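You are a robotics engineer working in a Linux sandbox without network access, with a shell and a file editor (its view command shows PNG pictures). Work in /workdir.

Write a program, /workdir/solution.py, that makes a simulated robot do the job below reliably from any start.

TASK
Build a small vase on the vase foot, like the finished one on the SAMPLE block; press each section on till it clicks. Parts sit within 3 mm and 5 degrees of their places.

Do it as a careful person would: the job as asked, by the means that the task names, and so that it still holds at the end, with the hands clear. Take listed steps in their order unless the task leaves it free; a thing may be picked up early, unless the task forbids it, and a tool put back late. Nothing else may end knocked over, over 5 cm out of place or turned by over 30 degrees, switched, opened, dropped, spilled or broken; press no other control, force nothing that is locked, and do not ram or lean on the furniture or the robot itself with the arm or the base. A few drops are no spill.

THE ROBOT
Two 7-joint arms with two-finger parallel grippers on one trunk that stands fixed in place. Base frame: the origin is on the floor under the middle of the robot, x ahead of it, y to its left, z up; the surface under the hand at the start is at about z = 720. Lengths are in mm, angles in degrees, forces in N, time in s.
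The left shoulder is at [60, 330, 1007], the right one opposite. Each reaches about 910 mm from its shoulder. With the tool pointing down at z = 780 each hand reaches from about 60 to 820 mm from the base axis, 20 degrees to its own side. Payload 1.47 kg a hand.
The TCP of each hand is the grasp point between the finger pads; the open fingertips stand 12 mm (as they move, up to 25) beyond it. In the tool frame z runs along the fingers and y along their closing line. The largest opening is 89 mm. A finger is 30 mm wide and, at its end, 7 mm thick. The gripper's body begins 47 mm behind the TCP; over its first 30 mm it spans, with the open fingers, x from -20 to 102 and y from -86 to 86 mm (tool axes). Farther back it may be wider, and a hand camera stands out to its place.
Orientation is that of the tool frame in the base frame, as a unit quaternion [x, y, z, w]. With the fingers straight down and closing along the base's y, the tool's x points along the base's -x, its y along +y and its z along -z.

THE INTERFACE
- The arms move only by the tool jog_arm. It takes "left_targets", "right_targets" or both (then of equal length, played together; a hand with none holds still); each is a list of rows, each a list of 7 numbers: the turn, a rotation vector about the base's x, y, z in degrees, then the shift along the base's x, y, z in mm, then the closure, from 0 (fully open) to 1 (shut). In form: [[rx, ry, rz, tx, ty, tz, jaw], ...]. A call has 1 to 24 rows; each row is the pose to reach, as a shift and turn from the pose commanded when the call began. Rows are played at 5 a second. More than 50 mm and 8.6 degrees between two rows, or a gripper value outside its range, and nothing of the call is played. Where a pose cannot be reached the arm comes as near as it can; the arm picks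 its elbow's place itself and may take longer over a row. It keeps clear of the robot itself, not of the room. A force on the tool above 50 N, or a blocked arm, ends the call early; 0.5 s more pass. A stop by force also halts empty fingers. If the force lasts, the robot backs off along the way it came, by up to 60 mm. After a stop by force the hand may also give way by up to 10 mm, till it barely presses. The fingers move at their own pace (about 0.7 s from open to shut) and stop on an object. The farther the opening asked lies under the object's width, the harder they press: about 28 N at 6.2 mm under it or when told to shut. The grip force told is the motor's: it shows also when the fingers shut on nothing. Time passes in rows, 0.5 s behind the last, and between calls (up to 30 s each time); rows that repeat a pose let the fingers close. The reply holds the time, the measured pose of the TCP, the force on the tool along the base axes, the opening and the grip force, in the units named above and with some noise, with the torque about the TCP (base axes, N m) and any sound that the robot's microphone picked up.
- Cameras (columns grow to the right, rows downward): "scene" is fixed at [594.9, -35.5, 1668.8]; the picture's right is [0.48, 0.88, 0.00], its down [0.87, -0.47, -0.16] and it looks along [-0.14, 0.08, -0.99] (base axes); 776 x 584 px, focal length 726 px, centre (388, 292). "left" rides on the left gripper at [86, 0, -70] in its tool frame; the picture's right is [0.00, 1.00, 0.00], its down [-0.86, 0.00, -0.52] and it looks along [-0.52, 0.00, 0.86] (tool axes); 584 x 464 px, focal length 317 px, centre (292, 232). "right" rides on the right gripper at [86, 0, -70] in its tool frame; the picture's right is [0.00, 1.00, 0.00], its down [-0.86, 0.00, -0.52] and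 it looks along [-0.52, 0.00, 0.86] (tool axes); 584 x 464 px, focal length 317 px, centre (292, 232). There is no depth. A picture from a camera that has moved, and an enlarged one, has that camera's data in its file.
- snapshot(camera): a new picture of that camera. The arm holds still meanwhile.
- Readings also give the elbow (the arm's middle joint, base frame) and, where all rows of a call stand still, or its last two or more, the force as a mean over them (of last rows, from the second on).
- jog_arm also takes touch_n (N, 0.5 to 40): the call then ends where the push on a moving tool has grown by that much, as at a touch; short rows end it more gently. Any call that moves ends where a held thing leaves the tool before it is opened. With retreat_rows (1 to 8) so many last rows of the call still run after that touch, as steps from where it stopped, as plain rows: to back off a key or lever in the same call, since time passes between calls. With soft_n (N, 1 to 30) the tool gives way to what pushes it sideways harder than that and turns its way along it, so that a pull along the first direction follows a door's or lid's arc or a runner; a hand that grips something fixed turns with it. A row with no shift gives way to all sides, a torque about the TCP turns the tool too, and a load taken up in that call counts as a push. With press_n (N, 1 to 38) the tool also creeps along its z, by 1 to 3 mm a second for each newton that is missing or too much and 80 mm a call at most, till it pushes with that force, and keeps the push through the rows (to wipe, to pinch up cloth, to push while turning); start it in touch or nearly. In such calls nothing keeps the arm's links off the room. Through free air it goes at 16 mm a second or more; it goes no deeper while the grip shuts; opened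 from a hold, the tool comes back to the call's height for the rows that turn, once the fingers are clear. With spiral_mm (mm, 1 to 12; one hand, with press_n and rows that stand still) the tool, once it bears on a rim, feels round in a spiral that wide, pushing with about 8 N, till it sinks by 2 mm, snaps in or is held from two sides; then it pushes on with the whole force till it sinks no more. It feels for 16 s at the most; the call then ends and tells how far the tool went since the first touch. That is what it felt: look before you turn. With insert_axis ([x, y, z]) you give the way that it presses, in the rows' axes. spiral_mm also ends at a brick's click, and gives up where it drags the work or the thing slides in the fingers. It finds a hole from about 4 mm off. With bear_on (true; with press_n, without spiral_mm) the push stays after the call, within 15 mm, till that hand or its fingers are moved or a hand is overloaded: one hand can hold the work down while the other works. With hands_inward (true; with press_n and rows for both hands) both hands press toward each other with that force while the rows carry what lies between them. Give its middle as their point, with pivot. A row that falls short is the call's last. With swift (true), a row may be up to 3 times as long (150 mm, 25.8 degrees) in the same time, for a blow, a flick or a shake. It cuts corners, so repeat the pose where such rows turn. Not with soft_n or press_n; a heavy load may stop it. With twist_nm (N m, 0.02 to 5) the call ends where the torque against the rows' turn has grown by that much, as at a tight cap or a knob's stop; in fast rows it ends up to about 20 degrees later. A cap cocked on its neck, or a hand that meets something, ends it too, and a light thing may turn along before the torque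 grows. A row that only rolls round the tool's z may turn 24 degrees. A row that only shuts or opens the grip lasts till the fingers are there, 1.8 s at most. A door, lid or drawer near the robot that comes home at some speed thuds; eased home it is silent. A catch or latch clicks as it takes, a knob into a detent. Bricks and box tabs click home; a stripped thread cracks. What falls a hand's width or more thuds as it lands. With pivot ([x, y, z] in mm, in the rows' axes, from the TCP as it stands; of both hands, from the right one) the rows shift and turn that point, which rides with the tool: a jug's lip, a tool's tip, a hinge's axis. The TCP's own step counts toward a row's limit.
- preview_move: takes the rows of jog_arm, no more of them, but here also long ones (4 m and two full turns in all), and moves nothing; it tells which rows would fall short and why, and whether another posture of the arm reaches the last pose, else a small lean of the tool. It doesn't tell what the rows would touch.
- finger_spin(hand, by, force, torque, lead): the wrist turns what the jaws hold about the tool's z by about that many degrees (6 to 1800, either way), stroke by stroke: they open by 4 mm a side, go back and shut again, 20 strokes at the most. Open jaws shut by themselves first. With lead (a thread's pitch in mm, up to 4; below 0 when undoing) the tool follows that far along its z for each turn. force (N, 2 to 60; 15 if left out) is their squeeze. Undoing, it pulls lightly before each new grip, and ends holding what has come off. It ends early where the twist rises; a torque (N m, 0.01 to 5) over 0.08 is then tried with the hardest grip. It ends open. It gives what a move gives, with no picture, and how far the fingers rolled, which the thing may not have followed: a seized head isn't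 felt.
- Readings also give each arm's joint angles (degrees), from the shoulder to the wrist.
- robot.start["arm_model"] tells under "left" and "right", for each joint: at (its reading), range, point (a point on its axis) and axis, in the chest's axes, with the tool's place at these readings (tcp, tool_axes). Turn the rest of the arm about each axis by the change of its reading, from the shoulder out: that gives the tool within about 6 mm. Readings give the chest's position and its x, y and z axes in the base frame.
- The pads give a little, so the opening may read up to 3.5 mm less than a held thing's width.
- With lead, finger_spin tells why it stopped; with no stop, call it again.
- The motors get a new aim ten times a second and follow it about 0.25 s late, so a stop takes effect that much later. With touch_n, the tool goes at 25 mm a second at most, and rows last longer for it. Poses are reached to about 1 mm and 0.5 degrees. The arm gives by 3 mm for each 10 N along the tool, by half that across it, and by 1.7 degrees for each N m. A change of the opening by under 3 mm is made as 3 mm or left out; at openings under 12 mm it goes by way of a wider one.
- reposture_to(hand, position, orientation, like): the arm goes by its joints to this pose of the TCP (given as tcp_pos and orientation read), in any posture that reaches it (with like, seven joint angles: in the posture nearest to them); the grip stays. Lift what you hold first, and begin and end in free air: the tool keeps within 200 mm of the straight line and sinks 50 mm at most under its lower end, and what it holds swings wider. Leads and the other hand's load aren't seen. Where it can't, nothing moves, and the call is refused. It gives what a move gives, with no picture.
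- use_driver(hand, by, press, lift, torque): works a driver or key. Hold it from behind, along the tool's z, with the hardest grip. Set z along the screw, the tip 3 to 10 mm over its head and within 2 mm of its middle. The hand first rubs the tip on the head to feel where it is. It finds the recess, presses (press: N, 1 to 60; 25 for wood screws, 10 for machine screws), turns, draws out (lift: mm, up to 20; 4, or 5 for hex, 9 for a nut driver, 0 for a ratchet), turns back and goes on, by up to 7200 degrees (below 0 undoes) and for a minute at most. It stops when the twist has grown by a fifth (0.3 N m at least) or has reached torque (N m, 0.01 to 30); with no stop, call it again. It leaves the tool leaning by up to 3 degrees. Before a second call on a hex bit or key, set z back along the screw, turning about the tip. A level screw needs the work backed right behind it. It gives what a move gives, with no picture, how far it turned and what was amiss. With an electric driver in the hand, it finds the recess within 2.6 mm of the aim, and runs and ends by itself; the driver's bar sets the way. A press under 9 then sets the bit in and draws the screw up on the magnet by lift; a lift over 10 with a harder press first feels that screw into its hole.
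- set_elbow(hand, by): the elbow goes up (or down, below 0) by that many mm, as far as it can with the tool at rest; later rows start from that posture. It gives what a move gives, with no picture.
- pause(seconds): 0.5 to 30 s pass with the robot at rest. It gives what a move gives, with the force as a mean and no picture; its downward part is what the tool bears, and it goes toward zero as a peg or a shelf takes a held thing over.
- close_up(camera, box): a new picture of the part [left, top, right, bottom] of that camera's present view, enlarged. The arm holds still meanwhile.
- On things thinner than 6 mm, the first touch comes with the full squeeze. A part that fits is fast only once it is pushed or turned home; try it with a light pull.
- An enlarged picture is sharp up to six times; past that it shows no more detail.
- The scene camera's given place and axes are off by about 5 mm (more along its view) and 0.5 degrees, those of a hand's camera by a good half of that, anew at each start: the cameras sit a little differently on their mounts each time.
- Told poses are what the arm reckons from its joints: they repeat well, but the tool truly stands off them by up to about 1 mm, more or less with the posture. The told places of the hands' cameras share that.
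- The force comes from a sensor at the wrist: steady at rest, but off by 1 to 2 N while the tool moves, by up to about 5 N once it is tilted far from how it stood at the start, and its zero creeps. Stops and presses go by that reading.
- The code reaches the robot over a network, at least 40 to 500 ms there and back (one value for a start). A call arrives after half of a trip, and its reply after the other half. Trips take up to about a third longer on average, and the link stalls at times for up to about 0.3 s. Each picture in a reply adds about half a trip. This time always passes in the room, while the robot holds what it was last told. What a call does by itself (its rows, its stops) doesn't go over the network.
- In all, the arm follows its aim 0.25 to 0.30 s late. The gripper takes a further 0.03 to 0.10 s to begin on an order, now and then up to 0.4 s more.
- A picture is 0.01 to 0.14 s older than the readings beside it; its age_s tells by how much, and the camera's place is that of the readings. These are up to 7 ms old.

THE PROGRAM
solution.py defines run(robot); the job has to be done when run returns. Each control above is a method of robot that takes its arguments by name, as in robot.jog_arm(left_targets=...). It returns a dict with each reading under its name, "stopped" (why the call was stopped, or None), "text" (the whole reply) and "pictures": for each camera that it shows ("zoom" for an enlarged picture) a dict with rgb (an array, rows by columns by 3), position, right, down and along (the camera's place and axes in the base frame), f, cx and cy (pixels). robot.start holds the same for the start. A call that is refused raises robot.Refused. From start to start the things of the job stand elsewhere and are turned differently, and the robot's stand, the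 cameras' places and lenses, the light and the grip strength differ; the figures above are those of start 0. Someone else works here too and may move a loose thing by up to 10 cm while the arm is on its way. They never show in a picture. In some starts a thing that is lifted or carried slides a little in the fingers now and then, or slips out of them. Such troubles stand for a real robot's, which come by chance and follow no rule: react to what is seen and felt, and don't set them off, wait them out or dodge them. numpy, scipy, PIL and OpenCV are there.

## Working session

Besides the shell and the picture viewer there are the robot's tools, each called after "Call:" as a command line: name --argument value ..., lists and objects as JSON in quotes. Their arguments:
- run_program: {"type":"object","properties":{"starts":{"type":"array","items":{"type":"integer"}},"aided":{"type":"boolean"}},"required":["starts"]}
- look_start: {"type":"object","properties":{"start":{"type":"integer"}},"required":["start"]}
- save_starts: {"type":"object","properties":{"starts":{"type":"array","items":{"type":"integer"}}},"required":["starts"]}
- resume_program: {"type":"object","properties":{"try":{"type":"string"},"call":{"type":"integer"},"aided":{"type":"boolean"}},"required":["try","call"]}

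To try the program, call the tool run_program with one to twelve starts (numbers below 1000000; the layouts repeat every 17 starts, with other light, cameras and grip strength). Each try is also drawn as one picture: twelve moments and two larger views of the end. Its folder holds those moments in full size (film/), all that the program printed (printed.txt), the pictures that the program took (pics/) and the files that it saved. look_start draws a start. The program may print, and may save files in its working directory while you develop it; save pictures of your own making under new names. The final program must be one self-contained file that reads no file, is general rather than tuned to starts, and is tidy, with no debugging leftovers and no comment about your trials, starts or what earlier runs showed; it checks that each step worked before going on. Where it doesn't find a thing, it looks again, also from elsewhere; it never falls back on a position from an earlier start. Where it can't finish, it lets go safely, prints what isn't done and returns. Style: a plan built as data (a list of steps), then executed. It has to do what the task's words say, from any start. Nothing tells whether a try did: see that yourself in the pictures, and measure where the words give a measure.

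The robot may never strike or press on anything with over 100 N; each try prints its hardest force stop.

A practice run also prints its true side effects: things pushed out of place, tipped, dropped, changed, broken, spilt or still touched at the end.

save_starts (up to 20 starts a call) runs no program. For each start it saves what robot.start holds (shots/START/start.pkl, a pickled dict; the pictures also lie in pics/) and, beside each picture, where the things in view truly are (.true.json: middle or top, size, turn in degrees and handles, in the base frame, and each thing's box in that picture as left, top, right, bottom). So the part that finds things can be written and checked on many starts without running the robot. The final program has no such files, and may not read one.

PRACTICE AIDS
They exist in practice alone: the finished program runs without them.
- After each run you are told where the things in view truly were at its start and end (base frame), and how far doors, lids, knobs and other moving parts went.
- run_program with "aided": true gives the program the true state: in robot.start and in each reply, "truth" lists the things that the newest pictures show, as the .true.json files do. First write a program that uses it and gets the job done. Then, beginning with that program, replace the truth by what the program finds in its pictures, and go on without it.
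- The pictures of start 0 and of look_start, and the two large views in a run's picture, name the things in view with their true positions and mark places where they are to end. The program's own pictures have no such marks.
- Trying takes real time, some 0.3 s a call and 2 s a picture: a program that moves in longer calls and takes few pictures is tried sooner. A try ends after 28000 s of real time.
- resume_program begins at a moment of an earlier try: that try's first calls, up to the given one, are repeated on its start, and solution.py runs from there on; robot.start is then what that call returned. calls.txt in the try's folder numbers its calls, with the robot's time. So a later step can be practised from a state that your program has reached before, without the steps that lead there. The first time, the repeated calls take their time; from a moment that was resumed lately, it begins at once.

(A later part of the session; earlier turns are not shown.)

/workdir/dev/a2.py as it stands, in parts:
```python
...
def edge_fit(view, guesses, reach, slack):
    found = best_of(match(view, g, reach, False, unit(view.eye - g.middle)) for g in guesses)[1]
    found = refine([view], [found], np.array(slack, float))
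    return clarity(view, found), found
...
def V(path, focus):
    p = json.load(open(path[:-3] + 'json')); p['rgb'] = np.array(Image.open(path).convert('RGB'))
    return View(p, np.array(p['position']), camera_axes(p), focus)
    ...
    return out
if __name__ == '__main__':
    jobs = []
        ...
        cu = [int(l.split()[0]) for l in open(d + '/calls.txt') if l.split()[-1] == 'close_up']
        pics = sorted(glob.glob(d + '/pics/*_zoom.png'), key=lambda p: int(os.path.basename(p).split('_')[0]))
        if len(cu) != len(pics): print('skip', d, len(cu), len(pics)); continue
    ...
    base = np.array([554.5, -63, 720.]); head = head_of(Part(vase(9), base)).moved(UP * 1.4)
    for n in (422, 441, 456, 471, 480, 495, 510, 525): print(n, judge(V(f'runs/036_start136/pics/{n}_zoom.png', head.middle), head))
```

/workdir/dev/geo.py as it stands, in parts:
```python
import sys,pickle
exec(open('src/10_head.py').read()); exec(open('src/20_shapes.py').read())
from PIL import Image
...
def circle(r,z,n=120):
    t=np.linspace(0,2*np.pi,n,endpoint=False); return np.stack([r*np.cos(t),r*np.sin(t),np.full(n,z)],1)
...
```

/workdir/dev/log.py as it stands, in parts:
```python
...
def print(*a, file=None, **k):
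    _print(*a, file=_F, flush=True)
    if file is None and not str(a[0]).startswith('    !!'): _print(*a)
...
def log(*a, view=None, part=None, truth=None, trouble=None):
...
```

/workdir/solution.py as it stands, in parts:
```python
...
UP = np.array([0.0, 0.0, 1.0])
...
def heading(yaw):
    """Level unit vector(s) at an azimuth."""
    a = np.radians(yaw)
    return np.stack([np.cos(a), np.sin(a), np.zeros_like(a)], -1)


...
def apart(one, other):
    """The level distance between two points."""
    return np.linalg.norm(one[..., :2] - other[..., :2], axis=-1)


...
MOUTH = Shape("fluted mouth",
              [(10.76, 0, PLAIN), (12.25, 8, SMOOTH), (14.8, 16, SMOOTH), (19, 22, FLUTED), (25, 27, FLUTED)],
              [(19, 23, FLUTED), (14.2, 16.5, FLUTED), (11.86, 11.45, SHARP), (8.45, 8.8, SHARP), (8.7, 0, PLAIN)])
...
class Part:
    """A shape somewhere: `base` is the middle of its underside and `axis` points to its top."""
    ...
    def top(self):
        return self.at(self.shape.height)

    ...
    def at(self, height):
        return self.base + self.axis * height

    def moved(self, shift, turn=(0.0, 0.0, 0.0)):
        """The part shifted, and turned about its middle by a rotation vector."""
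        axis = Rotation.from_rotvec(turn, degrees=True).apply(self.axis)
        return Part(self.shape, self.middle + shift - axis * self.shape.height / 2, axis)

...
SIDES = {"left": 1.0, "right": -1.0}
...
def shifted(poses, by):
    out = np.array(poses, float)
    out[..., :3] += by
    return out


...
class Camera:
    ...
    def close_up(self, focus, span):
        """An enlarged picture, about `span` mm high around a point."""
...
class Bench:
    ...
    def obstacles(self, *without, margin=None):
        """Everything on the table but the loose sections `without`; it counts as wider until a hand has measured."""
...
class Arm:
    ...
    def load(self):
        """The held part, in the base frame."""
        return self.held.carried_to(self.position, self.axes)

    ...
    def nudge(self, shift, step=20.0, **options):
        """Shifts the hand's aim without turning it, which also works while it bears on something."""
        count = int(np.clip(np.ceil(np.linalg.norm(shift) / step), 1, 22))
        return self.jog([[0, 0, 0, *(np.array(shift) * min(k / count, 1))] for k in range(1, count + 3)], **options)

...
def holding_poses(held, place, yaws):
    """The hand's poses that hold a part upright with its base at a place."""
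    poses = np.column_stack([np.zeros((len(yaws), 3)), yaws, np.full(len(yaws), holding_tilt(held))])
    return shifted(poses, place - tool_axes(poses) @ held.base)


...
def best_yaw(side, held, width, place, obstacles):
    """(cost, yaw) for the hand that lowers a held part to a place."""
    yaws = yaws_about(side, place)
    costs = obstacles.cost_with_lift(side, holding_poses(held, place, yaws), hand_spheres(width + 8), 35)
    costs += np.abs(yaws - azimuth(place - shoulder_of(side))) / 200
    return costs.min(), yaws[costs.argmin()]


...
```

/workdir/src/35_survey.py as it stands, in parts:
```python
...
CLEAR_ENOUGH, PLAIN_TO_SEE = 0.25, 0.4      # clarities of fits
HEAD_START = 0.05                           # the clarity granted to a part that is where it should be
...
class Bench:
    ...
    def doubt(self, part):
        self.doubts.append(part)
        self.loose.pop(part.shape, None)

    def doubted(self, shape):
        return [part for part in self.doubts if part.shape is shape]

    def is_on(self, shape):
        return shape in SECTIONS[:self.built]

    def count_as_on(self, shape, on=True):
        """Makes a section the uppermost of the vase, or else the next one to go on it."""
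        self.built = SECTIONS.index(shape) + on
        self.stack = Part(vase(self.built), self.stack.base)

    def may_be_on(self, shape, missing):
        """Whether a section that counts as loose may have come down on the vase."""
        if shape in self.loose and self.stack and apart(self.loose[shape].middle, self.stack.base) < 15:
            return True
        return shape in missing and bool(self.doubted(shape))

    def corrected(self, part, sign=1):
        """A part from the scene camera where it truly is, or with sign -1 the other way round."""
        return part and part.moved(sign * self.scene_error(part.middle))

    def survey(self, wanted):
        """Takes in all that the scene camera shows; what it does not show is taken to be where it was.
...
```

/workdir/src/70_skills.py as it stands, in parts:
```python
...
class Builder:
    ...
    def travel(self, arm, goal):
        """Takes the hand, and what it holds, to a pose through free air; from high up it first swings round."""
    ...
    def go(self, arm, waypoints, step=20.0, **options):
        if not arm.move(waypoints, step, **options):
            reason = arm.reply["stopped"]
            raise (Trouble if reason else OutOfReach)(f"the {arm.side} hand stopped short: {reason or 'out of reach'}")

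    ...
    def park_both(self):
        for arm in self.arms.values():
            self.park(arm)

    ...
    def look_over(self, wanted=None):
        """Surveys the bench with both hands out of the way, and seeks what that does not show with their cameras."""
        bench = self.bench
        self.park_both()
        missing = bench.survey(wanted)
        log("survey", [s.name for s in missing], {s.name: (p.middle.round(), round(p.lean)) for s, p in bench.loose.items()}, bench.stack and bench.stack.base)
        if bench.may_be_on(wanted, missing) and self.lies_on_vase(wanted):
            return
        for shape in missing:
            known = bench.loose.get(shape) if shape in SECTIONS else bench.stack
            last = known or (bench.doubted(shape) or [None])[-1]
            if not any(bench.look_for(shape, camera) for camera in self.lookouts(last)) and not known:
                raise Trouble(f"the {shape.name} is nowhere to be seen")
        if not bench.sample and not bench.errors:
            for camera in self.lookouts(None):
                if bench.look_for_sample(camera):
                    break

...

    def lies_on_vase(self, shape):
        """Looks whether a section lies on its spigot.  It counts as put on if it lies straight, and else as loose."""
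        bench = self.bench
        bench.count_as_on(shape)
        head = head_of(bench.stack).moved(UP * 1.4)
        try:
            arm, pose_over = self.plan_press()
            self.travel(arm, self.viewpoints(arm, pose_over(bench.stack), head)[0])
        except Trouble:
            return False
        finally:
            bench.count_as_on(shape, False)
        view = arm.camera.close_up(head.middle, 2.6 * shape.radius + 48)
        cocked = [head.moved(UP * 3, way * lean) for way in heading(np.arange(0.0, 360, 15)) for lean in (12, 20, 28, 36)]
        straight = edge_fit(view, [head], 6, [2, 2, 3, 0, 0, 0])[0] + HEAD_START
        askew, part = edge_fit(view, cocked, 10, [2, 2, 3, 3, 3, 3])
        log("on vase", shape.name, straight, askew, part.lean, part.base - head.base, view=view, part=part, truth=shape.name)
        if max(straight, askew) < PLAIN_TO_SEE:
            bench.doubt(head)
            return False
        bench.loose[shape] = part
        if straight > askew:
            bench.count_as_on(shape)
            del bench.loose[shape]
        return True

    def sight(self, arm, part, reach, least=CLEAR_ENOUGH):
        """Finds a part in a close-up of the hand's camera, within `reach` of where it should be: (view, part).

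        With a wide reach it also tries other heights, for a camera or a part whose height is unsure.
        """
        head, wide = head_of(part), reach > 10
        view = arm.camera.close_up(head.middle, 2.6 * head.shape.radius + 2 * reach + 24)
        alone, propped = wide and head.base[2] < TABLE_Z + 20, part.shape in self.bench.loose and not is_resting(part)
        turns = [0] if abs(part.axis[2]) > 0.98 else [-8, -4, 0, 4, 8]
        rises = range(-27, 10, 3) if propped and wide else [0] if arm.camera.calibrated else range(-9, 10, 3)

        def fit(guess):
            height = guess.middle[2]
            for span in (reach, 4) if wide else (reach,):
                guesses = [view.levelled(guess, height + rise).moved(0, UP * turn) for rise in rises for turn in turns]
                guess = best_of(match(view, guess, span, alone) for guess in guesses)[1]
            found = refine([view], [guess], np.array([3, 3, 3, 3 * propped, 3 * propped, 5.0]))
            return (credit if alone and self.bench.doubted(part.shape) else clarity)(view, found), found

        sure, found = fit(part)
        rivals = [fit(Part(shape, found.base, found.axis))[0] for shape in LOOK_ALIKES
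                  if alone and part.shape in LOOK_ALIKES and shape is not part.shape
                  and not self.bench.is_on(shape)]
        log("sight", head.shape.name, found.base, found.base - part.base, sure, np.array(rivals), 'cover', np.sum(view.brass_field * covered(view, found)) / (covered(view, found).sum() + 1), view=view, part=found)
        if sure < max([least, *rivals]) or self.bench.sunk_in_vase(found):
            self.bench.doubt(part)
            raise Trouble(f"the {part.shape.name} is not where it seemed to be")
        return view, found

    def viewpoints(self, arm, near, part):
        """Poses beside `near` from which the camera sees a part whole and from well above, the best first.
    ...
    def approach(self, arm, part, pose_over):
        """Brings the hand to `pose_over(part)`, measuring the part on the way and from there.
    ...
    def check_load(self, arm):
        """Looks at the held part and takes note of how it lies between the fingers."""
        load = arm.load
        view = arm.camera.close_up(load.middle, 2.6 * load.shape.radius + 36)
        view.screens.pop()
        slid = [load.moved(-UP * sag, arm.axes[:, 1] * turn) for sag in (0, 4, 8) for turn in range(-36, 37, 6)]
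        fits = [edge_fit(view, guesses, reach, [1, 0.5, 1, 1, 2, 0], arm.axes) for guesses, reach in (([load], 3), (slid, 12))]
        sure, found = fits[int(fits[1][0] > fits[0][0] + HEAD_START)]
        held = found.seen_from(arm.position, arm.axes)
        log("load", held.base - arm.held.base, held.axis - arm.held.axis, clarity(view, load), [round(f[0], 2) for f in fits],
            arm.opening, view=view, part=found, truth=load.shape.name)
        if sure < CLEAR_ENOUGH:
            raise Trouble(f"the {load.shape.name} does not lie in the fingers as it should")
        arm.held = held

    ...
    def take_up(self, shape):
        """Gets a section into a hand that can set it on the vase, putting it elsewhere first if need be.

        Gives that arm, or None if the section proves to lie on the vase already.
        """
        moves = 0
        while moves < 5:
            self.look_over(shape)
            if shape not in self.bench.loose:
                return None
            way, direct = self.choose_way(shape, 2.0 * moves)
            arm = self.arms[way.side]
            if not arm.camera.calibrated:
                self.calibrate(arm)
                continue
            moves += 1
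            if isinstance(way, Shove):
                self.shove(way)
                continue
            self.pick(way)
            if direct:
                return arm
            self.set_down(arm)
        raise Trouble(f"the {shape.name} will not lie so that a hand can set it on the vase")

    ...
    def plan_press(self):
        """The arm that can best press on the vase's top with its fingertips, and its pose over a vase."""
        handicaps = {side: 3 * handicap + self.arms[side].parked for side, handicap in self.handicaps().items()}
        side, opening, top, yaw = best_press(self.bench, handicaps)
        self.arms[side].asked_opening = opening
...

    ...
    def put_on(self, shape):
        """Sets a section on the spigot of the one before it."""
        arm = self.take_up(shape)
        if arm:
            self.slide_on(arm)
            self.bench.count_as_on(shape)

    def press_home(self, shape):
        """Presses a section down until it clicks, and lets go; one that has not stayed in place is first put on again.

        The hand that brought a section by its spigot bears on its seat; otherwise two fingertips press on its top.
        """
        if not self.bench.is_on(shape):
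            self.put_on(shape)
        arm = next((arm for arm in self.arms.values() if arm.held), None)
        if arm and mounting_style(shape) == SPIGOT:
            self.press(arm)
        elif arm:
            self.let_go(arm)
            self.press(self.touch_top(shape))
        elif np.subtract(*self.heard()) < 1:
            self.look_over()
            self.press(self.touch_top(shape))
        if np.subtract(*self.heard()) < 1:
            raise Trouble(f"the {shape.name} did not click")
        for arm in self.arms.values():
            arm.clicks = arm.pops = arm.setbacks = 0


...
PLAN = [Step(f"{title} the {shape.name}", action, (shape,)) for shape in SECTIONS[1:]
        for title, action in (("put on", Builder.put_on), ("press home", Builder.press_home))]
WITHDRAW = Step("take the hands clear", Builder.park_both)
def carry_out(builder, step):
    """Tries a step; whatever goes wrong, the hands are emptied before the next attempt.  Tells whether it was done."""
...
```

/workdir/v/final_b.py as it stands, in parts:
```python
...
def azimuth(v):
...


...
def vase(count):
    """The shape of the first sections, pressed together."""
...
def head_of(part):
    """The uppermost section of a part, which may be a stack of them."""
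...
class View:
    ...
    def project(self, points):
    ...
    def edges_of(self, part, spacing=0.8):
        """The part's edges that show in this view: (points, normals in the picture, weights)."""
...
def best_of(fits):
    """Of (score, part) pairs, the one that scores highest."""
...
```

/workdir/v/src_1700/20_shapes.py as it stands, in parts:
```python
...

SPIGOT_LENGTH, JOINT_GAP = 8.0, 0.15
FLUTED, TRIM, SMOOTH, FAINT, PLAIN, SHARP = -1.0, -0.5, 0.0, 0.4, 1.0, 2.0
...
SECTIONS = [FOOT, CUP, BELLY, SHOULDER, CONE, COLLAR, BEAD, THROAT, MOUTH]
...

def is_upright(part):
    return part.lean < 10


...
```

```bash
cd /workdir; python3 - <<'E'
p='src/70_skills.py'; s=open(p).read()
s=s.replace('''        if bench.may_be_on(wanted, missing) and self.lies_on_vase(wanted):
            return
''','''        if bench.may_be_on(wanted, missing):
            if self.lies_on_vase(wanted):
                return
            missing += [wanted] * (wanted not in missing)
''')
s=s.replace('''            if shape not in self.bench.loose:
                return None
''','''            if self.bench.is_on(shape):
                return None
''')
open(p,'w').write(s)
E
cat > dev/x12.py <<'E'

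def _run(robot):
    robot.start = dict(robot.start, pictures={c: robot.snapshot(camera=c)['pictures'][c] for c in ('scene', 'left', 'right')})
    b = Builder(robot); b.bench.built = 8
    for a in b.arms.values(): a.yaw = 79 * SIDES[a.side]; a.parked = True
    slide_on = Builder.slide_on; n = [0]
    def forced(b, arm):
        n[0] += 1; bench = b.bench
        if n[0] > 3: return slide_on(b, arm)
        yaw = best_yaw(arm.side, arm.held, arm.opening, bench.stack.at(bench.stack.shape.seat), bench.obstacles())[1]
        def pose_over(stack, rise=12.0): return holding_poses(arm.held, stack.top + UP * rise, [yaw])[0]
        stack = b.approach(arm, bench.stack, pose_over)
        toward, side = [(2.2, 0), (-2.2, 0), (1.2, 1.8)][n[0] - 1]
        b.go(arm, shifted(pose_over(stack, 2.5), toward * heading(yaw) + side * heading(yaw + 90)), 8.0)
        arm.free_force = arm.force
        for touch in (3.5, 6, 9, 12):
            touched = not arm.nudge(-UP * 8, 0.6, touch_n=touch)
            depth = stack.top[2] - arm.load.base[2]
            held = arm.held
            log('INJECT', touch, 'depth', depth, touched, arm.force - arm.free_force, arm.opening)
            with suppress(Trouble): b.check_load(arm)
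            log('INJECT seen', stack.top - arm.load.base, arm.load.lean, truth='fluted mouth')
            arm.held = held
            if depth > 4: break
    Builder.slide_on = forced
    for step in PLAN[-2:] + [WITHDRAW]:
        log('RESULT', carry_out(b, step))
E
cat src/*.py dev/log.py dev/x12.py > solution.py; sed -n 272,276p runs/035_start121/calls.txt
```

```text
272 434.1 s jog_arm
273 439.2 s jog_arm
274 443.9 s reposture_to
275 444.1 s snapshot
276 445.0 s close_up
```

Call:
resume_program --try "035_start121" --call 274 --aided true

```text
start 121: the program ran to its end; ended at 558 s after 72 calls; force stops 0; side effects: none; picture: runs/039_start121/film.png
truly, at the start (base frame, mm): vase foot middle [485.0, -61.0, 737.0], turned 30.0 degrees; lower belly cup middle [583.0, -160.0, 736.0], turned 98.0 degrees; belly ring middle [613.0, 96.0, 736.0], turned -83.0 degrees; shoulder ring middle [440.0, -169.0, 736.0], turned 152.0 degrees; neck cone middle [667.0, -53.0, 740.0], turned -171.0 degrees; neck collar middle [570.0, -280.0, 733.0], turned -34.0 degrees; neck bead middle [732.0, 97.0, 733.0], turned -103.0 degrees; throat tube middle [577.0, -24.0, 730.0], turned 88.0 degrees; fluted mouth middle [699.0, 44.0, 734.0], turned -132.0 degrees
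truly, at the end (base frame, mm): vase foot middle [486.0, -61.0, 737.0], turned 30.0 degrees; lower belly cup middle [486.0, -61.0, 762.0], turned 109.0 degrees; belly ring middle [486.0, -61.0, 785.0], turned -148.0 degrees; shoulder ring middle [486.0, -61.0, 809.0], turned 163.0 degrees; neck cone middle [486.0, -61.0, 837.0], turned -163.0 degrees; neck collar middle [486.0, -61.0, 863.0], turned -8.0 degrees; neck bead middle [486.0, -61.0, 880.0], turned -148.0 degrees; throat tube middle [486.0, -61.0, 901.0], turned 92.0 degrees; fluted mouth middle [486.0, -61.0, 922.0], turned -150.0 degrees
```

```bash
cd /workdir; cut -c1-210 runs/039_start121/log.txt | grep -v "elbow\|head \["
```

```text
[0s c3] ===== put on the fluted mouth 0
[0s c6]    found fluted mouth 1.54 0.0
[0s c6]    found vase 0.97 0.0
[0s c6] survey [] {'fluted mouth': (([699.,  40., 734.]), 0)} [486.87 -65.56 720.  ]
[0s c6] choose 2.84 ('left', ([697.83,  40.42, 754.71, -24.42,  12.  ])) 0.34 None
[454s c10] sight throat tube [492.53 -59.04 723.25] [5.66 6.52 3.25] 0.33 [] cover 0.85 #1
[458s c12] sight throat tube [489.09 -66.62 721.44] [-2.76 -8.37  1.44] 0.35 [] cover 0.87 #2
[461s c14] sight throat tube [488.48 -67.05 721.73] [-3.38 -8.8   1.73] 0.4 [] cover 0.77 #3
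[465s c16] sight throat tube [491.97 -61.89 720.69] [ 0.12 -3.64  0.69] 0.32 [] cover 0.84 #4
[468s c18] sight throat tube [490.6  -58.36 723.4 ] [-1.25 -0.11  3.4 ] 0.33 [] cover 0.87 #5
[471s c20] sight throat tube [488.01 -55.81 720.17] [-3.84  2.44  0.17] 0.29 [] cover 0.84 #6
[475s c22] sight throat tube [483.69 -55.19 721.42] [-8.17  3.06  1.42] 0.4 [] cover 0.79 #7
[477s c24] sight throat tube [484.16 -54.93 721.34] [-7.69  3.32  1.34] 0.25 [] cover 0.86 #8
[477s c24] mount [ 5.12  1.1   1.69 -0.01  0.17  0.04] [485.97 -61.25 885.24] [0.4  0.19 0.25 0.19 0.42 0.35 0.51] TRUE [486.0, -61.0, 901.0] 0
[485s c28]    stack 0.94
[485s c29]    found fluted mouth 1.54 0.0
[485s c29] survey [] {'fluted mouth': (([698.,  44., 734.]), 0)} [485.91 -61.26 720.  ]
[485s c29] choose 1.34 ('left', ([696.93,  44.72, 754.71, -24.13,  12.  ])) -1.16 None
[485s c29] viewpoints fluted mouth 12.0 [-55.  25.  10.   0.   0.] 35.0 {12: 0.6}
[493s c32] sight fluted mouth [699.68  44.06 719.81] [ 1.26  0.01 -0.19] 0.64 [] cover 0.87 #9
[495s c34] sight fluted mouth [699.74  44.09 719.69] [ 0.06  0.03 -0.31] 0.62 [] cover 0.89 #10
[495s c34] both [699.71  44.1  746.63] [ 0.01  0.02 -0.  ] [0. 0. 1.] 0.64 0.62 edges 287.84 TRUE [699.0, 44.0, 734.0] 0
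[501s c37] down [0.19 0.13 0.49] [-0.1  0.3  0. ] None
[502s c38] grip 48.4 50.0 [ 0.29 -0.07  0.59] [-0.6  0.3  2. ] 28.3
[504s c39] viewpoints throat tube 12.14 [-11.  10.  40.   0.   0.] 4.0 {12: 2.4}
[508s c41] load [ 0.06 -0.26 -0.45] [0.02 0.   0.  ] 0.49 [(0.57), (0.57)] 48.1 #11 TRUE [475.0, -51.0, 982.0] 1
[508s c42] sight throat tube [486.3  -61.88 722.4 ] [ 0.4  -0.62  2.4 ] 0.35 [] cover 0.86 #12
[511s c44] load [-0.09 -0.09  0.12] [-0.  0. -0.] 0.53 [(0.53), (0.53)] 48.1 #13 TRUE [485.0, -62.0, 941.0] 1
[511s c45] sight throat tube [486.42 -61.67 720.53] [ 0.4  -0.18  0.53] 0.35 [] cover 0.31 #14
[511s c45] both [486.   -61.29 915.48] [ 0.2  -0.   -0.06] [-0.01  0.    1.  ] 0.36 0.47 edges 185.99 TRUE [486.0, -61.0, 901.0] 0
[516s c47] INJECT 3.5 depth -0.39 True [0.1 0.1 1. ] 48.1
[516s c48] load [-0.24  0.01 -0.18] [0.01 0.   0.  ] 0.51 [(0.55), (0.55)] 48.1 #15 TRUE [487.0, -63.0, 930.0] 0
[516s c48] INJECT seen [-1.58  1.76 -0.51] 0.67 TRUE [487.0, -63.0, 930.0] 0
[520s c49] INJECT 6 depth -0.2 True [0.3 0.  1.1] 48.1
[520s c50] load [-0.83  0.21 -0.59] [ 0.03 -0.    0.01] 0.14 [(0.55), (0.55)] 48.1 #16 TRUE [487.0, -63.0, 929.0] 1
[520s c50] INJECT seen [-1.54  1.81 -0.58] 1.61 TRUE [487.0, -63.0, 929.0] 1
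[524s c51] INJECT 9 depth 6.2 False [-0.6  0.6  3.3] 48.1
[524s c52] load [-0.85  0.22 -0.17] [-0.04 -0.   -0.01] 0.14 [(0.51), (0.51)] 48.1 #17 TRUE [487.0, -63.0, 923.0] 1
[524s c52] INJECT seen [-0.86  0.89  6.23] 2.96 TRUE [487.0, -63.0, 923.0] 1
[524s c52] RESULT True
[524s c52] ===== press home the fluted mouth 0
[528s c54] viewpoints fluted mouth 0.0 [-44.  41.  10.   0.   0.] 48.0 {0: 1.2}
[530s c56] on vase fluted mouth 0.62 0.57 3.79 [ 1.   -0.72  1.65] #18 TRUE [486.0, -62.0, 923.0] 0
[530s c56] viewpoints fluted mouth 0.0 [-44.  41.  10.   0.   0.] 48.0 {0: 1.2}
[532s c58] sight fluted mouth [486.34 -61.69 722.09] [ 0.32 -0.2   2.09] 0.59 [] cover 0.94 #19
[534s c60] sight fluted mouth [486.91 -62.05 721.64] [ 0.72 -0.56  1.64] 0.38 [] cover 0.87 #20
[534s c60] both [486.05 -61.41 935.74] [-0.02  0.02  0.02] [-0.01  0.    1.  ] 0.56 0.5 edges 248.17 TRUE [486.0, -62.0, 923.0] 0
[541s c63] touch [-0.05 -0.09  0.71] [0.  0.1 0.9] True
[541s c63]   press [0. 0. 0.] [0.  0.1 0.9] None 40.8
[542s c64]   press [ 0.4 -0.5 -0.1] [-0.6  0.6  4.5] None 40.8
[544s c65]   press [ 0.5 -0.7 -0.2] [-0.5  0.8  9.3] None 41.1
[545s c66]   press [ 0.4 -0.6 -0.4] [-0.4  0.7 12.8] None 41.6
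[547s c67]   press [ 0.3 -0.6 -0.6] [-0.3  0.7 15.2] None 42.1
    !! c68 jog_arm snap None
[549s c68]   press [-0.1 -0.7 -1.9] [-2.   0.9 18.9] snap 42.1
    !! c69 jog_arm None stopped in row 6 (left hand): the held thing left the tool; the commanded pose is now the measured one
[551s c69] eased [-0.8 -0.5 -1.4] [0.  0.  1.3]
[553s c70] RESULT True
[553s c70] ===== take the hands clear 0
[558s c72] RESULT True
```

```bash
cd /workdir; cat > dev/x12.py <<'E'

def _run(robot):
    robot.start = dict(robot.start, pictures={c: robot.snapshot(camera=c)['pictures'][c] for c in ('scene', 'left', 'right')})
    b = Builder(robot); b.bench.built = 8
    for a in b.arms.values(): a.yaw = 79 * SIDES[a.side]; a.parked = True
    slide_on = Builder.slide_on; n = [0]
    LEANS = [24, -20, 14]
    def forced(b, arm):
        n[0] += 1; bench = b.bench
        if n[0] > len(LEANS): return slide_on(b, arm)
        yaw = best_yaw(arm.side, arm.held, arm.opening, bench.stack.at(bench.stack.shape.seat), bench.obstacles())[1]
        def pose_over(stack, rise=12.0): return holding_poses(arm.held, stack.top + UP * rise, [yaw])[0]
        stack = b.approach(arm, bench.stack, pose_over)
        true = arm.held; lean = LEANS[n[0] - 1]
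        arm.held = true.moved(0, [0, lean, 0]); arm.held = Part(MOUTH, true.base, arm.held.axis)
        b.go(arm, pose_over(stack, 6), 8.0)
        arm.free_force = arm.force
        for touch in (3.5, 6):
            touched = not arm.nudge(-UP * 12, 0.6, touch_n=touch)
            held = arm.held
            log('INJECT', touch, 'depth', stack.top[2] - arm.load.base[2], touched, arm.force - arm.free_force, arm.opening)
            with suppress(Trouble): b.check_load(arm)
            log('INJECT seen', stack.top - arm.load.base, arm.load.lean, truth='fluted mouth')
            arm.held = held
            break
    Builder.slide_on = forced
    for step in PLAN[-2:] + [WITHDRAW]:
        log('RESULT', carry_out(b, step))
E
cat src/*.py dev/log.py dev/x12.py > solution.py
```

```text
(no output)
```

Call:
resume_program --try "035_start121" --call 274 --aided true

```text
start 121: the program ran to its end; ended at 949 s after 213 calls; force stops 0; side effects: bud mouth on the floor; picture: runs/040_start121/film.png
truly, at the start (base frame, mm): vase foot middle [485.0, -61.0, 737.0], turned 30.0 degrees; lower belly cup middle [583.0, -160.0, 736.0], turned 98.0 degrees; belly ring middle [613.0, 96.0, 736.0], turned -83.0 degrees; shoulder ring middle [440.0, -169.0, 736.0], turned 152.0 degrees; neck cone middle [667.0, -53.0, 740.0], turned -171.0 degrees; neck collar middle [570.0, -280.0, 733.0], turned -34.0 degrees; neck bead middle [732.0, 97.0, 733.0], turned -103.0 degrees; throat tube middle [577.0, -24.0, 730.0], turned 88.0 degrees; fluted mouth middle [699.0, 44.0, 734.0], turned -132.0 degrees
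truly, at the end (base frame, mm): vase foot middle [486.0, -61.0, 737.0], turned 29.0 degrees; lower belly cup middle [486.0, -61.0, 762.0], turned 109.0 degrees; belly ring middle [486.0, -61.0, 785.0], turned -148.0 degrees; shoulder ring middle [486.0, -61.0, 809.0], turned 163.0 degrees; neck cone middle [486.0, -61.0, 837.0], turned -163.0 degrees; neck collar middle [486.0, -61.0, 863.0], turned -8.0 degrees; neck bead middle [486.0, -61.0, 880.0], turned -149.0 degrees; throat tube middle [486.0, -61.0, 901.0], turned 92.0 degrees; fluted mouth middle [73.0, -451.0, 14.0], turned 138.0 degrees
press home the fluted mouth: the fluted mouth does not lie straight on the vase
press home the fluted mouth: the vase is not where it seemed to be
press home the fluted mouth: the vase is not where it seemed to be
press home the fluted mouth: the fluted mouth is not where it seemed to be
press home the fluted mouth: the fluted mouth is not where it seemed to be
press home the fluted mouth: the fluted mouth is not where it seemed to be
press home the fluted mouth: the fluted mouth is not where it seemed to be
press home the fluted mouth: the fluted mouth is not where it seemed to be
```

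```bash
cd /workdir; sed -n '/INJECT/,$p' runs/040_start121/log.txt | cut -c1-210 | grep -v "elbow\|head \[\|  press"
```

```text
[519s c46] INJECT 3.5 depth 4.66 True [ 0.3 -0.2  1.4] 48.4
[519s c47] load [-1.86  0.16  0.06] [ 0.47 -0.    0.03] 0.16 [(0.35), (0.59)] 48.4 #15 TRUE [490.0, -65.0, 925.0] 26
[519s c47] INJECT seen [ 0.91 -1.15  4.38] 27.55 TRUE [490.0, -65.0, 925.0] 26
[519s c47] RESULT True
[519s c47] ===== press home the fluted mouth 0
[523s c49] viewpoints fluted mouth 0.0 [-44.  41.  10.   0.   0.] 48.0 {0: 1.2}
[524s c51] on vase fluted mouth 0.43 0.48 12.33 [ 2.26 -0.26  0.32] #16 TRUE [490.0, -66.0, 925.0] 26
press home the fluted mouth: the fluted mouth does not lie straight on the vase
[524s c51] ===== press home the fluted mouth 1
[530s c55]    stack 0.69
[530s c56]    found fluted mouth 0.86 62.19
[530s c56]    search fluted mouth [((0.32), ([429., -91., 736.]), 62), ((0.47), ([496., -66., 933.]), 46)]
[530s c56] survey [] {'fluted mouth': (([495., -62., 933.]), 46)} [485.97 -61.4  720.  ]
[544s c58] lookout right [ 621.91  -67.98 1080.     25.     25.  ]
[544s c61]    found fluted mouth 0.85 62.19
[544s c61]    search fluted mouth [((0.38), ([329., -52., 736.]), 62), ((0.4), ([ 362., -110.,  748.]), 106)]
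[544s c61] choose 7.95 ('right', ([364.58, -95.86, 751.76,  81.54, -12.  ])) 5.45 None
[557s c64] sight throat tube [484.41 -56.74 721.75] [-1.56  4.65  1.75] 0.24 [] cover 0.83 #17
press home the fluted mouth: the vase is not where it seemed to be
[557s c64] ===== press home the fluted mouth 2
[562s c68]    stack 0.7
[562s c69]    found fluted mouth 0.86 62.19
[562s c69]    search fluted mouth [((0.36), ([429., -91., 736.]), 62), ((0.47), ([496., -66., 933.]), 46)]
[562s c69] survey [] {'fluted mouth': (([495., -62., 933.]), 46)} [485.97 -61.4  720.  ]
[575s c71] lookout right [ 621.91  -67.98 1080.     25.     25.  ]
[575s c73]    found fluted mouth 0.83 62.19
[575s c73]    search fluted mouth [((0.38), ([330., -51., 736.]), 62), ((0.41), ([ 364., -110.,  748.]), 106)]
[575s c73] choose 9.06 ('right', ([365.66, -95.23, 751.79,  81.74, -12.  ])) 6.56 None
[586s c76] sight throat tube [484.4  -56.85 721.76] [-1.57  4.54  1.76] 0.25 [] cover 0.84 #18
press home the fluted mouth: the vase is not where it seemed to be
[586s c76] ===== press home the fluted mouth 3
[592s c80]    stack 0.7
[592s c81]    found fluted mouth 0.85 62.19
[592s c81]    search fluted mouth [((0.36), ([429., -91., 736.]), 62), ((0.46), ([496., -66., 933.]), 46)]
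[592s c81] survey [] {'fluted mouth': (([495., -62., 933.]), 46)} [485.97 -61.39 720.  ]
[605s c83] lookout right [ 621.91  -67.98 1080.     25.     25.  ]
[605s c86]    found fluted mouth 0.89 62.19
[605s c86]    search fluted mouth [((0.38), ([331., -50., 736.]), 62), ((0.36), ([316., -87., 748.]), 123)]
[618s c87] lookout right [ 356.98  -33.02 1080.     45.     25.  ]
[618s c91]    search fluted mouth [((0.32), ([ 537., -433.,  736.]), 62), ((0.53), ([ 580., -132.,  748.]), 120)]
[618s c91] choose inf None 12.66 ('left', 'girth', ([ 570.48, -124.75,  749.64,  -39.23,    0.  ]), None, None)
[618s c91] viewpoints fluted mouth 0.0 [-4. 35. 40.  0.  0.] 3.0 {0: 2.8}
[645s c96] sight fluted mouth [ 591.16 -122.79  764.48] [ 2.48 16.82  9.42] 0.02 [] cover 0.0 #19
press home the fluted mouth: the fluted mouth is not where it seemed to be
[645s c96] ===== press home the fluted mouth 4
[652s c100]    stack 0.93
[652s c101]    search fluted mouth []
[652s c101] survey ['fluted mouth'] {} [486.04 -61.44 720.  ]
[652s c101] viewpoints fluted mouth 0.0 [-44.  41.  10.   0.   0.] 48.0 {0: 1.2}
[663s c104] on vase fluted mouth 0.29 0.3 35.36 [-3.9  -4.05 -0.1 ] #20 TRUE [73.0, -451.0, 14.0] 180
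[674s c108] lookout right [ 356.98  -33.02 1080.     45.     25.  ]
[674s c111]    search fluted mouth [((0.23), ([ 275., -173.,  736.]), 62), ((0.3), ([ 530., -426.,  736.]), 62)]
[688s c112] lookout right [ 621.91  -67.98 1080.     25.     25.  ]
[688s c116]    found fluted mouth 0.97 62.19
[688s c116]    search fluted mouth [((0.23), ([496., -59., 932.]), 62), ((0.37), ([360., -63., 746.]), 140), ((0.47), ([746., -62., 991.]), 108)]
[688s c116] choose 11.94 ('left', ([734.52, -50.45, 993.8 , 135.21, -30.  ])) 9.44 None
[688s c116] viewpoints fluted mouth -30.0 [-35.  -0.  40.   0.   0.] 0.0 {-30: 6.0}
[717s c122] sight fluted mouth [ 752.74  -57.59 1005.79] [-2.84 13.76 10.63] 0.24 [] cover 0.27 #21
press home the fluted mouth: the fluted mouth is not where it seemed to be
[717s c122] ===== press home the fluted mouth 5
[728s c127]    stack 0.93
[728s c128]    search fluted mouth []
[728s c128] survey ['fluted mouth'] {} [486.04 -61.44 720.  ]
[728s c128] viewpoints fluted mouth 0.0 [-51. -32.  10.   0.   0.] 42.0 {0: 1.2}
[739s c131] on vase fluted mouth 0.24 0.27 36.92 [-3.03  9.7   2.9 ] #22 TRUE [73.0, -451.0, 14.0] 180
[742s c132] lookout right [ 356.98  -33.02 1080.     45.     25.  ]
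[742s c137]    search fluted mouth [((0.24), ([ 274., -173.,  736.]), 62), ((0.33), ([ 535., -432.,  736.]), 62)]
[760s c138] lookout right [ 621.91  -67.98 1080.     25.     25.  ]
[760s c140]    found fluted mouth 0.9 62.19
[760s c140]    search fluted mouth [((0.21), ([496., -59., 932.]), 62), ((0.41), ([361., -63., 746.]), 141)]
[760s c140] choose inf None 25.14 ('right', 'stem', ([359.3 , -63.38, 777.02,  -0.72,  48.  ]), None, None)
[772s c143] sight throat tube [484.32 -56.75 721.71] [-1.71  4.69  1.71] 0.34 [] cover 0.83 #23
[777s c145] sight throat tube [490.38 -60.33 721.85] [ 6.55 -3.33  1.85] 0.34 [] cover 0.84 #24
[779s c147] sight throat tube [490.11 -61.3  722.95] [ 6.27 -4.3   2.95] 0.41 [] cover 0.87 #25
[783s c149] sight throat tube [485.92 -56.9  723.74] [2.08 0.1  3.74] 0.37 [] cover 0.86 #26
[786s c151] sight throat tube [483.52 -57.96 723.39] [-0.32 -0.96  3.39] 0.35 [] cover 0.82 #27
[789s c153] sight throat tube [481.9  -60.58 725.7 ] [-1.94 -3.59  5.7 ] 0.4 [] cover 0.84 #28
[793s c155] sight throat tube [480.97 -61.49 723.12] [-2.86 -4.5   3.12] 0.38 [] cover 0.8 #29
[796s c157] sight throat tube [481.38 -62.   721.27] [-2.46 -5.    1.27] 0.32 [] cover 0.83 #30
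[796s c157] mount [3.47 0.22 3.87 0.06 0.18 0.03] [485.58 -61.26 885.17] [0.24 0.35 0.52 0.45 0.17 0.52 0.22 0.31] TRUE [486.0, -61.0, 901.0] 0
[804s c161]    stack 0.93
[804s c162]    search fluted mouth []
[804s c162] survey ['fluted mouth'] {'fluted mouth': (([361., -63., 746.]), 141)} [485.89 -61.38 720.  ]
[804s c162] viewpoints fluted mouth 0.0 [-51. -32.  10.   0.   0.] 9.0 {0: 1.2}
[817s c165] on vase fluted mouth 0.26 0.28 36.26 [-2.04  5.83  0.99] #31 TRUE [73.0, -451.0, 14.0] 180
[819s c166] lookout right [ 356.98  -33.02 1080.     45.     25.  ]
[819s c170]    search fluted mouth [((0.3), ([ 271., -167.,  736.]), 62), ((0.52), ([ 539., -434.,  736.]), 62)]
[819s c170] choose 7.93 ('right', ([ 526.94, -445.1 ,  749.62, -135.28,  -30.  ])) 5.43 None
[819s c170] viewpoints fluted mouth -30.0 [35. -0. 40.  0.  0.] 354.0 {-30: 3.1}
[840s c173] sight fluted mouth [ 541.77 -418.22  731.35] [-5.21  7.02  1.83] 0.0 [] cover 0.0 #32
press home the fluted mouth: the fluted mouth is not where it seemed to be
[840s c173] ===== press home the fluted mouth 6
[848s c177]    stack 0.94
[848s c178]    search fluted mouth []
[848s c178] survey ['fluted mouth'] {} [485.89 -61.38 720.  ]
[848s c178] viewpoints fluted mouth 0.0 [-44.  41.  10.   0.   0.] 1.0 {0: 1.2}
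[859s c181] on vase fluted mouth 0.27 0.3 35.74 [-3.9  -4.02 -0.88] #33 TRUE [73.0, -451.0, 14.0] 180
[870s c185] lookout right [ 356.98  -33.02 1080.     45.     25.  ]
[870s c189]    search fluted mouth [((0.22), ([ 279., -175.,  736.]), 62), ((0.46), ([ 535., -431.,  736.]), 62)]
[870s c189] choose 12.93 ('right', ([ 523.94, -442.17,  749.62, -134.87,  -30.  ])) 10.43 None
[870s c189] viewpoints fluted mouth -30.0 [35.  0. 40.  0.  0.] 351.0 {-30: 3.1}
[891s c192] sight fluted mouth [ 540.81 -415.29  729.44] [-3.03  6.88 -0.08] 0.0 [] cover 0.0 #34
press home the fluted mouth: the fluted mouth is not where it seemed to be
[891s c192] ===== press home the fluted mouth 7
[898s c196]    stack 0.93
[898s c197]    search fluted mouth []
[898s c197] survey ['fluted mouth'] {} [485.89 -61.38 720.  ]
[898s c197] viewpoints fluted mouth 0.0 [-44.  41.  10.   0.   0.] 1.0 {0: 1.2}
[909s c200] on vase fluted mouth 0.28 0.31 36.68 [1.9  5.1  0.98] #35 TRUE [73.0, -451.0, 14.0] 180
[920s c204] lookout right [ 356.98  -33.02 1080.     45.     25.  ]
[920s c208]    search fluted mouth [((0.28), ([ 279., -175.,  736.]), 62), ((0.46), ([ 539., -435.,  736.]), 62)]
[920s c208] choose 19.9 ('right', ([ 527.94, -446.04,  749.62, -134.94,  -30.  ])) 17.4 None
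[920s c208] viewpoints fluted mouth -30.0 [35.  0. 40.  0.  0.] 357.0 {-30: 3.1}
[942s c211] sight fluted mouth [ 554.07 -429.66  730.28] [ 6.21 -3.58  0.76] 0.0 [] cover 0.0 #36
press home the fluted mouth: the fluted mouth is not where it seemed to be
[942s c211] RESULT False
[942s c211] ===== take the hands clear 0
[949s c213] RESULT True
```

```bash
cd /workdir; cp v/final_b.py solution.py; cat > dev/a3.py <<'E'
exec(open('dev/a2.py').read().split("if __name__")[0])
import time
def zoom_of(d, c):
    cu = [int(l.split()[0]) for l in open(d + '/calls.txt') if l.split()[-1] == 'close_up']
    pics = sorted(glob.glob(d + '/pics/*_zoom.png'), key=lambda p: int(os.path.basename(p).split('_')[0]))
    return cu, pics
cu, pics = zoom_of('runs/040_start121', 51); print(len(cu), len(pics), cu[:5], cu[-3:])
n = len(pics); k = [c - 274 for c in cu if c > 274].index(51) if max(cu) > 274 + 100 else cu.index(51)
path = pics[-len([c for c in cu if c > 274]):][k] if max(cu) > 374 else pics[k]
print(path)
cases = [(path, [486, -61.4])] + [(f'runs/036_start136/pics/{n}_zoom.png', [554.5, -63]) for n in (422, 424, 441, 443, 456, 458)]
ims = []
for p, xy in cases:
    head = head_of(Part(vase(9), np.array([*xy, 720.]))).moved(UP * 1.4)
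    v = V(p, head.middle); out = []; t = time.time()
    for lean in (12, 20, 28, 36):
        g = [Part(MOUTH, head.base + UP * 3, Rotation.from_rotvec(heading(w) * lean, degrees=True).apply(UP)) for w in np.arange(0., 360, 15)]
        c, f = edge_fit(v, g, 10, [2, 2, 3, 3, 3, 3]); out.append((c, f))
    print(p[-13:], [(round(float(c), 2), round(f.lean), round(float(azimuth(f.axis)))) for c, f in out], 'straight', round(edge_fit(v, [head], 6, [2, 2, 3, 0, 0, 0])[0], 2), round(time.time() - t, 1))
    f = best_of(out)[1]; im = v.rgb.astype(np.uint8).copy()
    for u in v.project(v.edges_of(f, 1.0)[0]): cv2.circle(im, tuple(int(x) for x in np.round(u * 16)), 14, (255, 0, 0), -1, cv2.LINE_AA, 4)
    ims.append(cv2.resize(im, (440, 350)))
Image.fromarray(np.vstack([np.hstack(ims[:3]), np.hstack(ims[3:6])])).save('m.jpg', quality=88)
E
python3 dev/a3.py
```

```text
184 83 [6, 7, 8, 9, 10] [481, 482, 485]
runs/040_start121/pics/367_zoom.png
/367_zoom.png [(0.48, 12, -52), (0.58, 26, -44), (0.58, 26, -43), (0.53, 32, -45)] straight 0.38 0.9
/422_zoom.png [(0.46, 11, 24), (0.57, 25, 36), (0.49, 24, 53), (0.46, 36, 34)] straight 0.35 0.9
/424_zoom.png [(0.41, 11, 93), (0.41, 16, 92), (0.61, 26, 36), (0.55, 34, 29)] straight 0.43 0.8
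/441_zoom.png [(0.46, 12, -41), (0.59, 26, -60), (0.58, 27, -59), (0.45, 31, -84)] straight 0.32 0.9
/443_zoom.png [(0.42, 16, -102), (0.41, 21, -99), (0.58, 27, -54), (0.53, 34, -40)] straight 0.35 0.8
/456_zoom.png [(0.53, 24, -59), (0.57, 28, -61), (0.57, 28, -61), (0.57, 28, -60)] straight 0.25 0.9
/458_zoom.png [(0.4, 18, -55), (0.53, 28, -60), (0.54, 29, -60), (0.54, 29, -60)] straight 0.27 0.9
```

View /workdir/m.jpg

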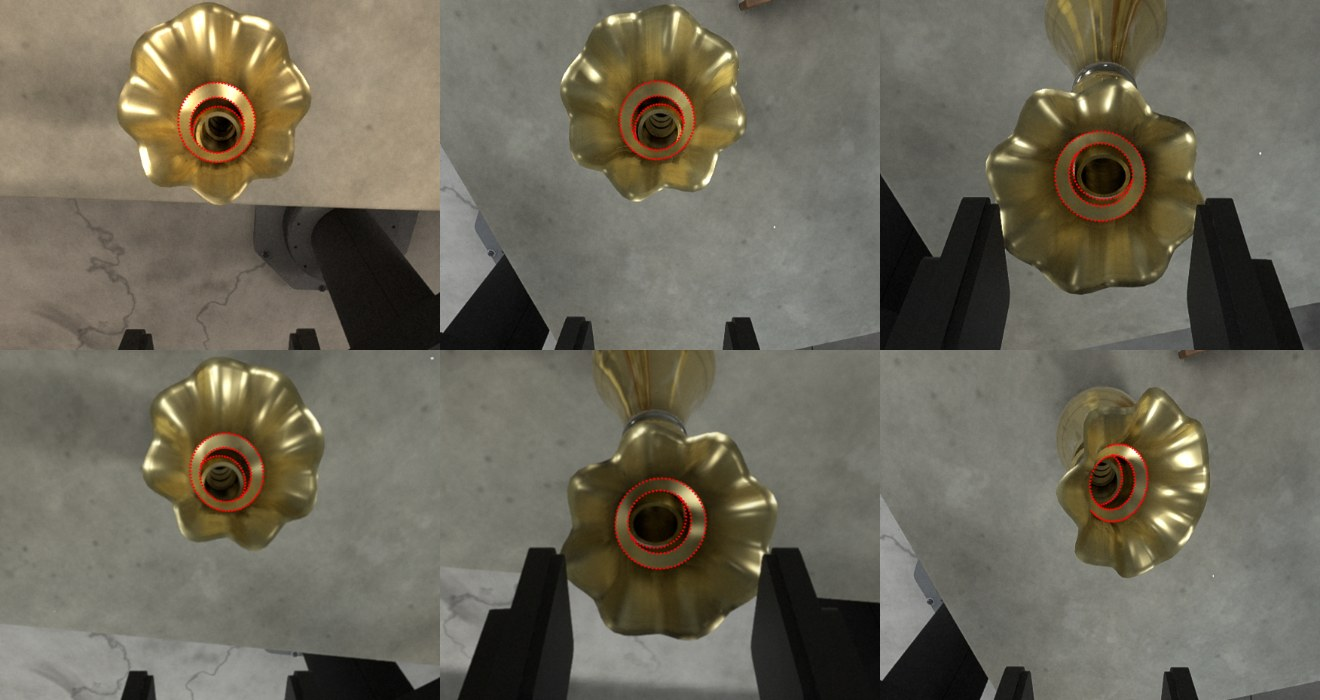

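```bash
cd /workdir; python3 - <<'E'
p='src/35_survey.py'; s=open(p).read()
a=s.index('    def count_as_on'); b=s.index('    def corrected')
s=s[:a]+'''    def seems_on(self, shape):
        """Whether a section that counts as loose seems to lie on the vase."""
        return shape in self.loose and bool(self.stack) and apart(self.loose[shape].middle, self.stack.base) < 25

    def count_as_on(self, shape, on=True):
        """Makes a section the uppermost of the vase, or else the next one to go on it."""
        self.loose.pop(shape, None)
        self.built = SECTIONS.index(shape) + on
        self.stack = Part(vase(self.built), self.stack.base)

'''+s[b:]
open(p,'w').write(s)

p='src/20_shapes.py'; s=open(p).read()
s=s.replace("SPIGOT_LENGTH, JOINT_GAP = 8.0, 0.15","SPIGOT_LENGTH, JOINT_GAP, SNAP_TRAVEL = 8.0, 0.15, 1.4")
open(p,'w').write(s)

p='src/70_skills.py'; s=open(p).read()
s=s.replace('''        bench = self.bench
        self.park_both()
        missing = bench.survey(wanted)
''','''        bench = self.bench
        if bench.seems_on(wanted) and self.lies_on_vase(wanted):
            return
        self.park_both()
        missing = bench.survey(wanted)
''')
s=s.replace("        if bench.may_be_on(wanted, missing):\n","        if bench.seems_on(wanted) or wanted in missing and bench.doubted(wanted):\n")
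a=s.index('    def lies_on_vase'); b=s.index('    def sight(')
s=s[:a]+'''    def lies_on_vase(self, shape):
        """Looks whether a section lies on its spigot.  It counts as put on if it lies straight, and else as loose."""
        bench = self.bench
        bench.count_as_on(shape)
        head = head_of(bench.stack).moved(UP * SNAP_TRAVEL)
        arm, pose_over = self.plan_press()
        self.travel(arm, self.viewpoints(arm, pose_over(bench.stack), head)[0])
        view = arm.camera.close_up(head.middle, 2.6 * shape.radius + 48)
        straight = edge_fit(view, [head], 6, [2, 2, 3, 0, 0, 0])[0] + HEAD_START
        askew, part = best_of(edge_fit(view, cocked(head, lean), 10, [2, 2, 3, 3, 3, 3]) for lean in (12, 20, 28, 36))
        log("on vase", shape.name, straight, askew, part.lean, part.base - head.base, view=view, part=part, truth=shape.name)
        if straight > max(askew, PLAIN_TO_SEE):
            return True
        bench.count_as_on(shape, False)
        if askew > PLAIN_TO_SEE:
            bench.loose[shape] = part
        else:
            bench.doubt(head)
        return shape in bench.loose

'''+s[b:]
s=s.replace('''        """Sets a section on the spigot of the one before it."""
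        arm = self.take_up(shape)
''','''        """Sets a section on the spigot of the one before it, unless it lies there already."""
        arm = None if self.bench.is_on(shape) else self.take_up(shape)
''')
s=s.replace('''        if not self.bench.is_on(shape):
            self.put_on(shape)
''','''        self.put_on(shape)
''')
s=s.replace('''        fits = [edge_fit(view, guesses, reach, [1, 0.5, 1, 1, 2, 0], arm.axes) for guesses, reach in (([load], 3), (slid, 12))]
''','''        slack = [1, 0.5, 1, 1, 2, 0]
        fits = edge_fit(view, [load], 3, slack, arm.axes), edge_fit(view, slid, 12, slack, arm.axes)
''')
open(p,'w').write(s)

p='src/20_shapes.py'; s=open(p).read()
s=s.replace('''def is_upright(part):''','''def cocked(part, lean):
    """The ways in which an upright part can hang on the rim of its spigot, leaning by that much."""
    axes = heading(np.arange(0.0, 360, 15)) * np.sin(np.radians(lean)) + UP * np.cos(np.radians(lean))
    return [Part(part.shape, part.base + UP * 3, axis) for axis in axes]


def is_upright(part):''')
open(p,'w').write(s)
E
cat src/*.py dev/log.py dev/x12.py > solution.py; sed -i 's/a = edge_fit(v, \[head.moved(UP \* 3.*/a = best_of(edge_fit(v, [Part(head.shape, head.base + UP * 3, heading(w) * np.sin(np.radians(l)) + UP * np.cos(np.radians(l))) for w in np.arange(0., 360, 15)], 10, [2, 2, 3, 3, 3, 3]) for l in (12, 20, 28, 36))/' dev/a2.py; (python3 dev/a2.py > a2.txt 2>&1 &)
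```

```text
(no output)
```

Call:
resume_program --try "035_start121" --call 274 --aided true

```text
start 121: the program ran to its end; ended at 665 s after 133 calls; force stops 0; side effects: none; picture: runs/041_start121/film.png
truly, at the start (base frame, mm): vase foot middle [485.0, -61.0, 737.0], turned 30.0 degrees; lower belly cup middle [583.0, -160.0, 736.0], turned 98.0 degrees; belly ring middle [613.0, 96.0, 736.0], turned -83.0 degrees; shoulder ring middle [440.0, -169.0, 736.0], turned 152.0 degrees; neck cone middle [667.0, -53.0, 740.0], turned -171.0 degrees; neck collar middle [570.0, -280.0, 733.0], turned -34.0 degrees; neck bead middle [732.0, 97.0, 733.0], turned -103.0 degrees; throat tube middle [577.0, -24.0, 730.0], turned 88.0 degrees; fluted mouth middle [699.0, 44.0, 734.0], turned -132.0 degrees
truly, at the end (base frame, mm): vase foot middle [486.0, -61.0, 737.0], turned 30.0 degrees; lower belly cup middle [486.0, -61.0, 762.0], turned 109.0 degrees; belly ring middle [486.0, -61.0, 785.0], turned -148.0 degrees; shoulder ring middle [486.0, -61.0, 809.0], turned 163.0 degrees; neck cone middle [486.0, -61.0, 837.0], turned -163.0 degrees; neck collar middle [486.0, -61.0, 863.0], turned -8.0 degrees; neck bead middle [486.0, -61.0, 880.0], turned -148.0 degrees; throat tube middle [486.0, -61.0, 901.0], turned 92.0 degrees; fluted mouth middle [486.0, -61.0, 922.0], turned -165.0 degrees
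press home the fluted mouth: the fluted mouth does not lie straight on the vase
press home the fluted mouth: the fluted mouth does not lie straight on the vase
press home the fluted mouth: the vase is not where it seemed to be
press home the fluted mouth: the vase is not where it seemed to be
```

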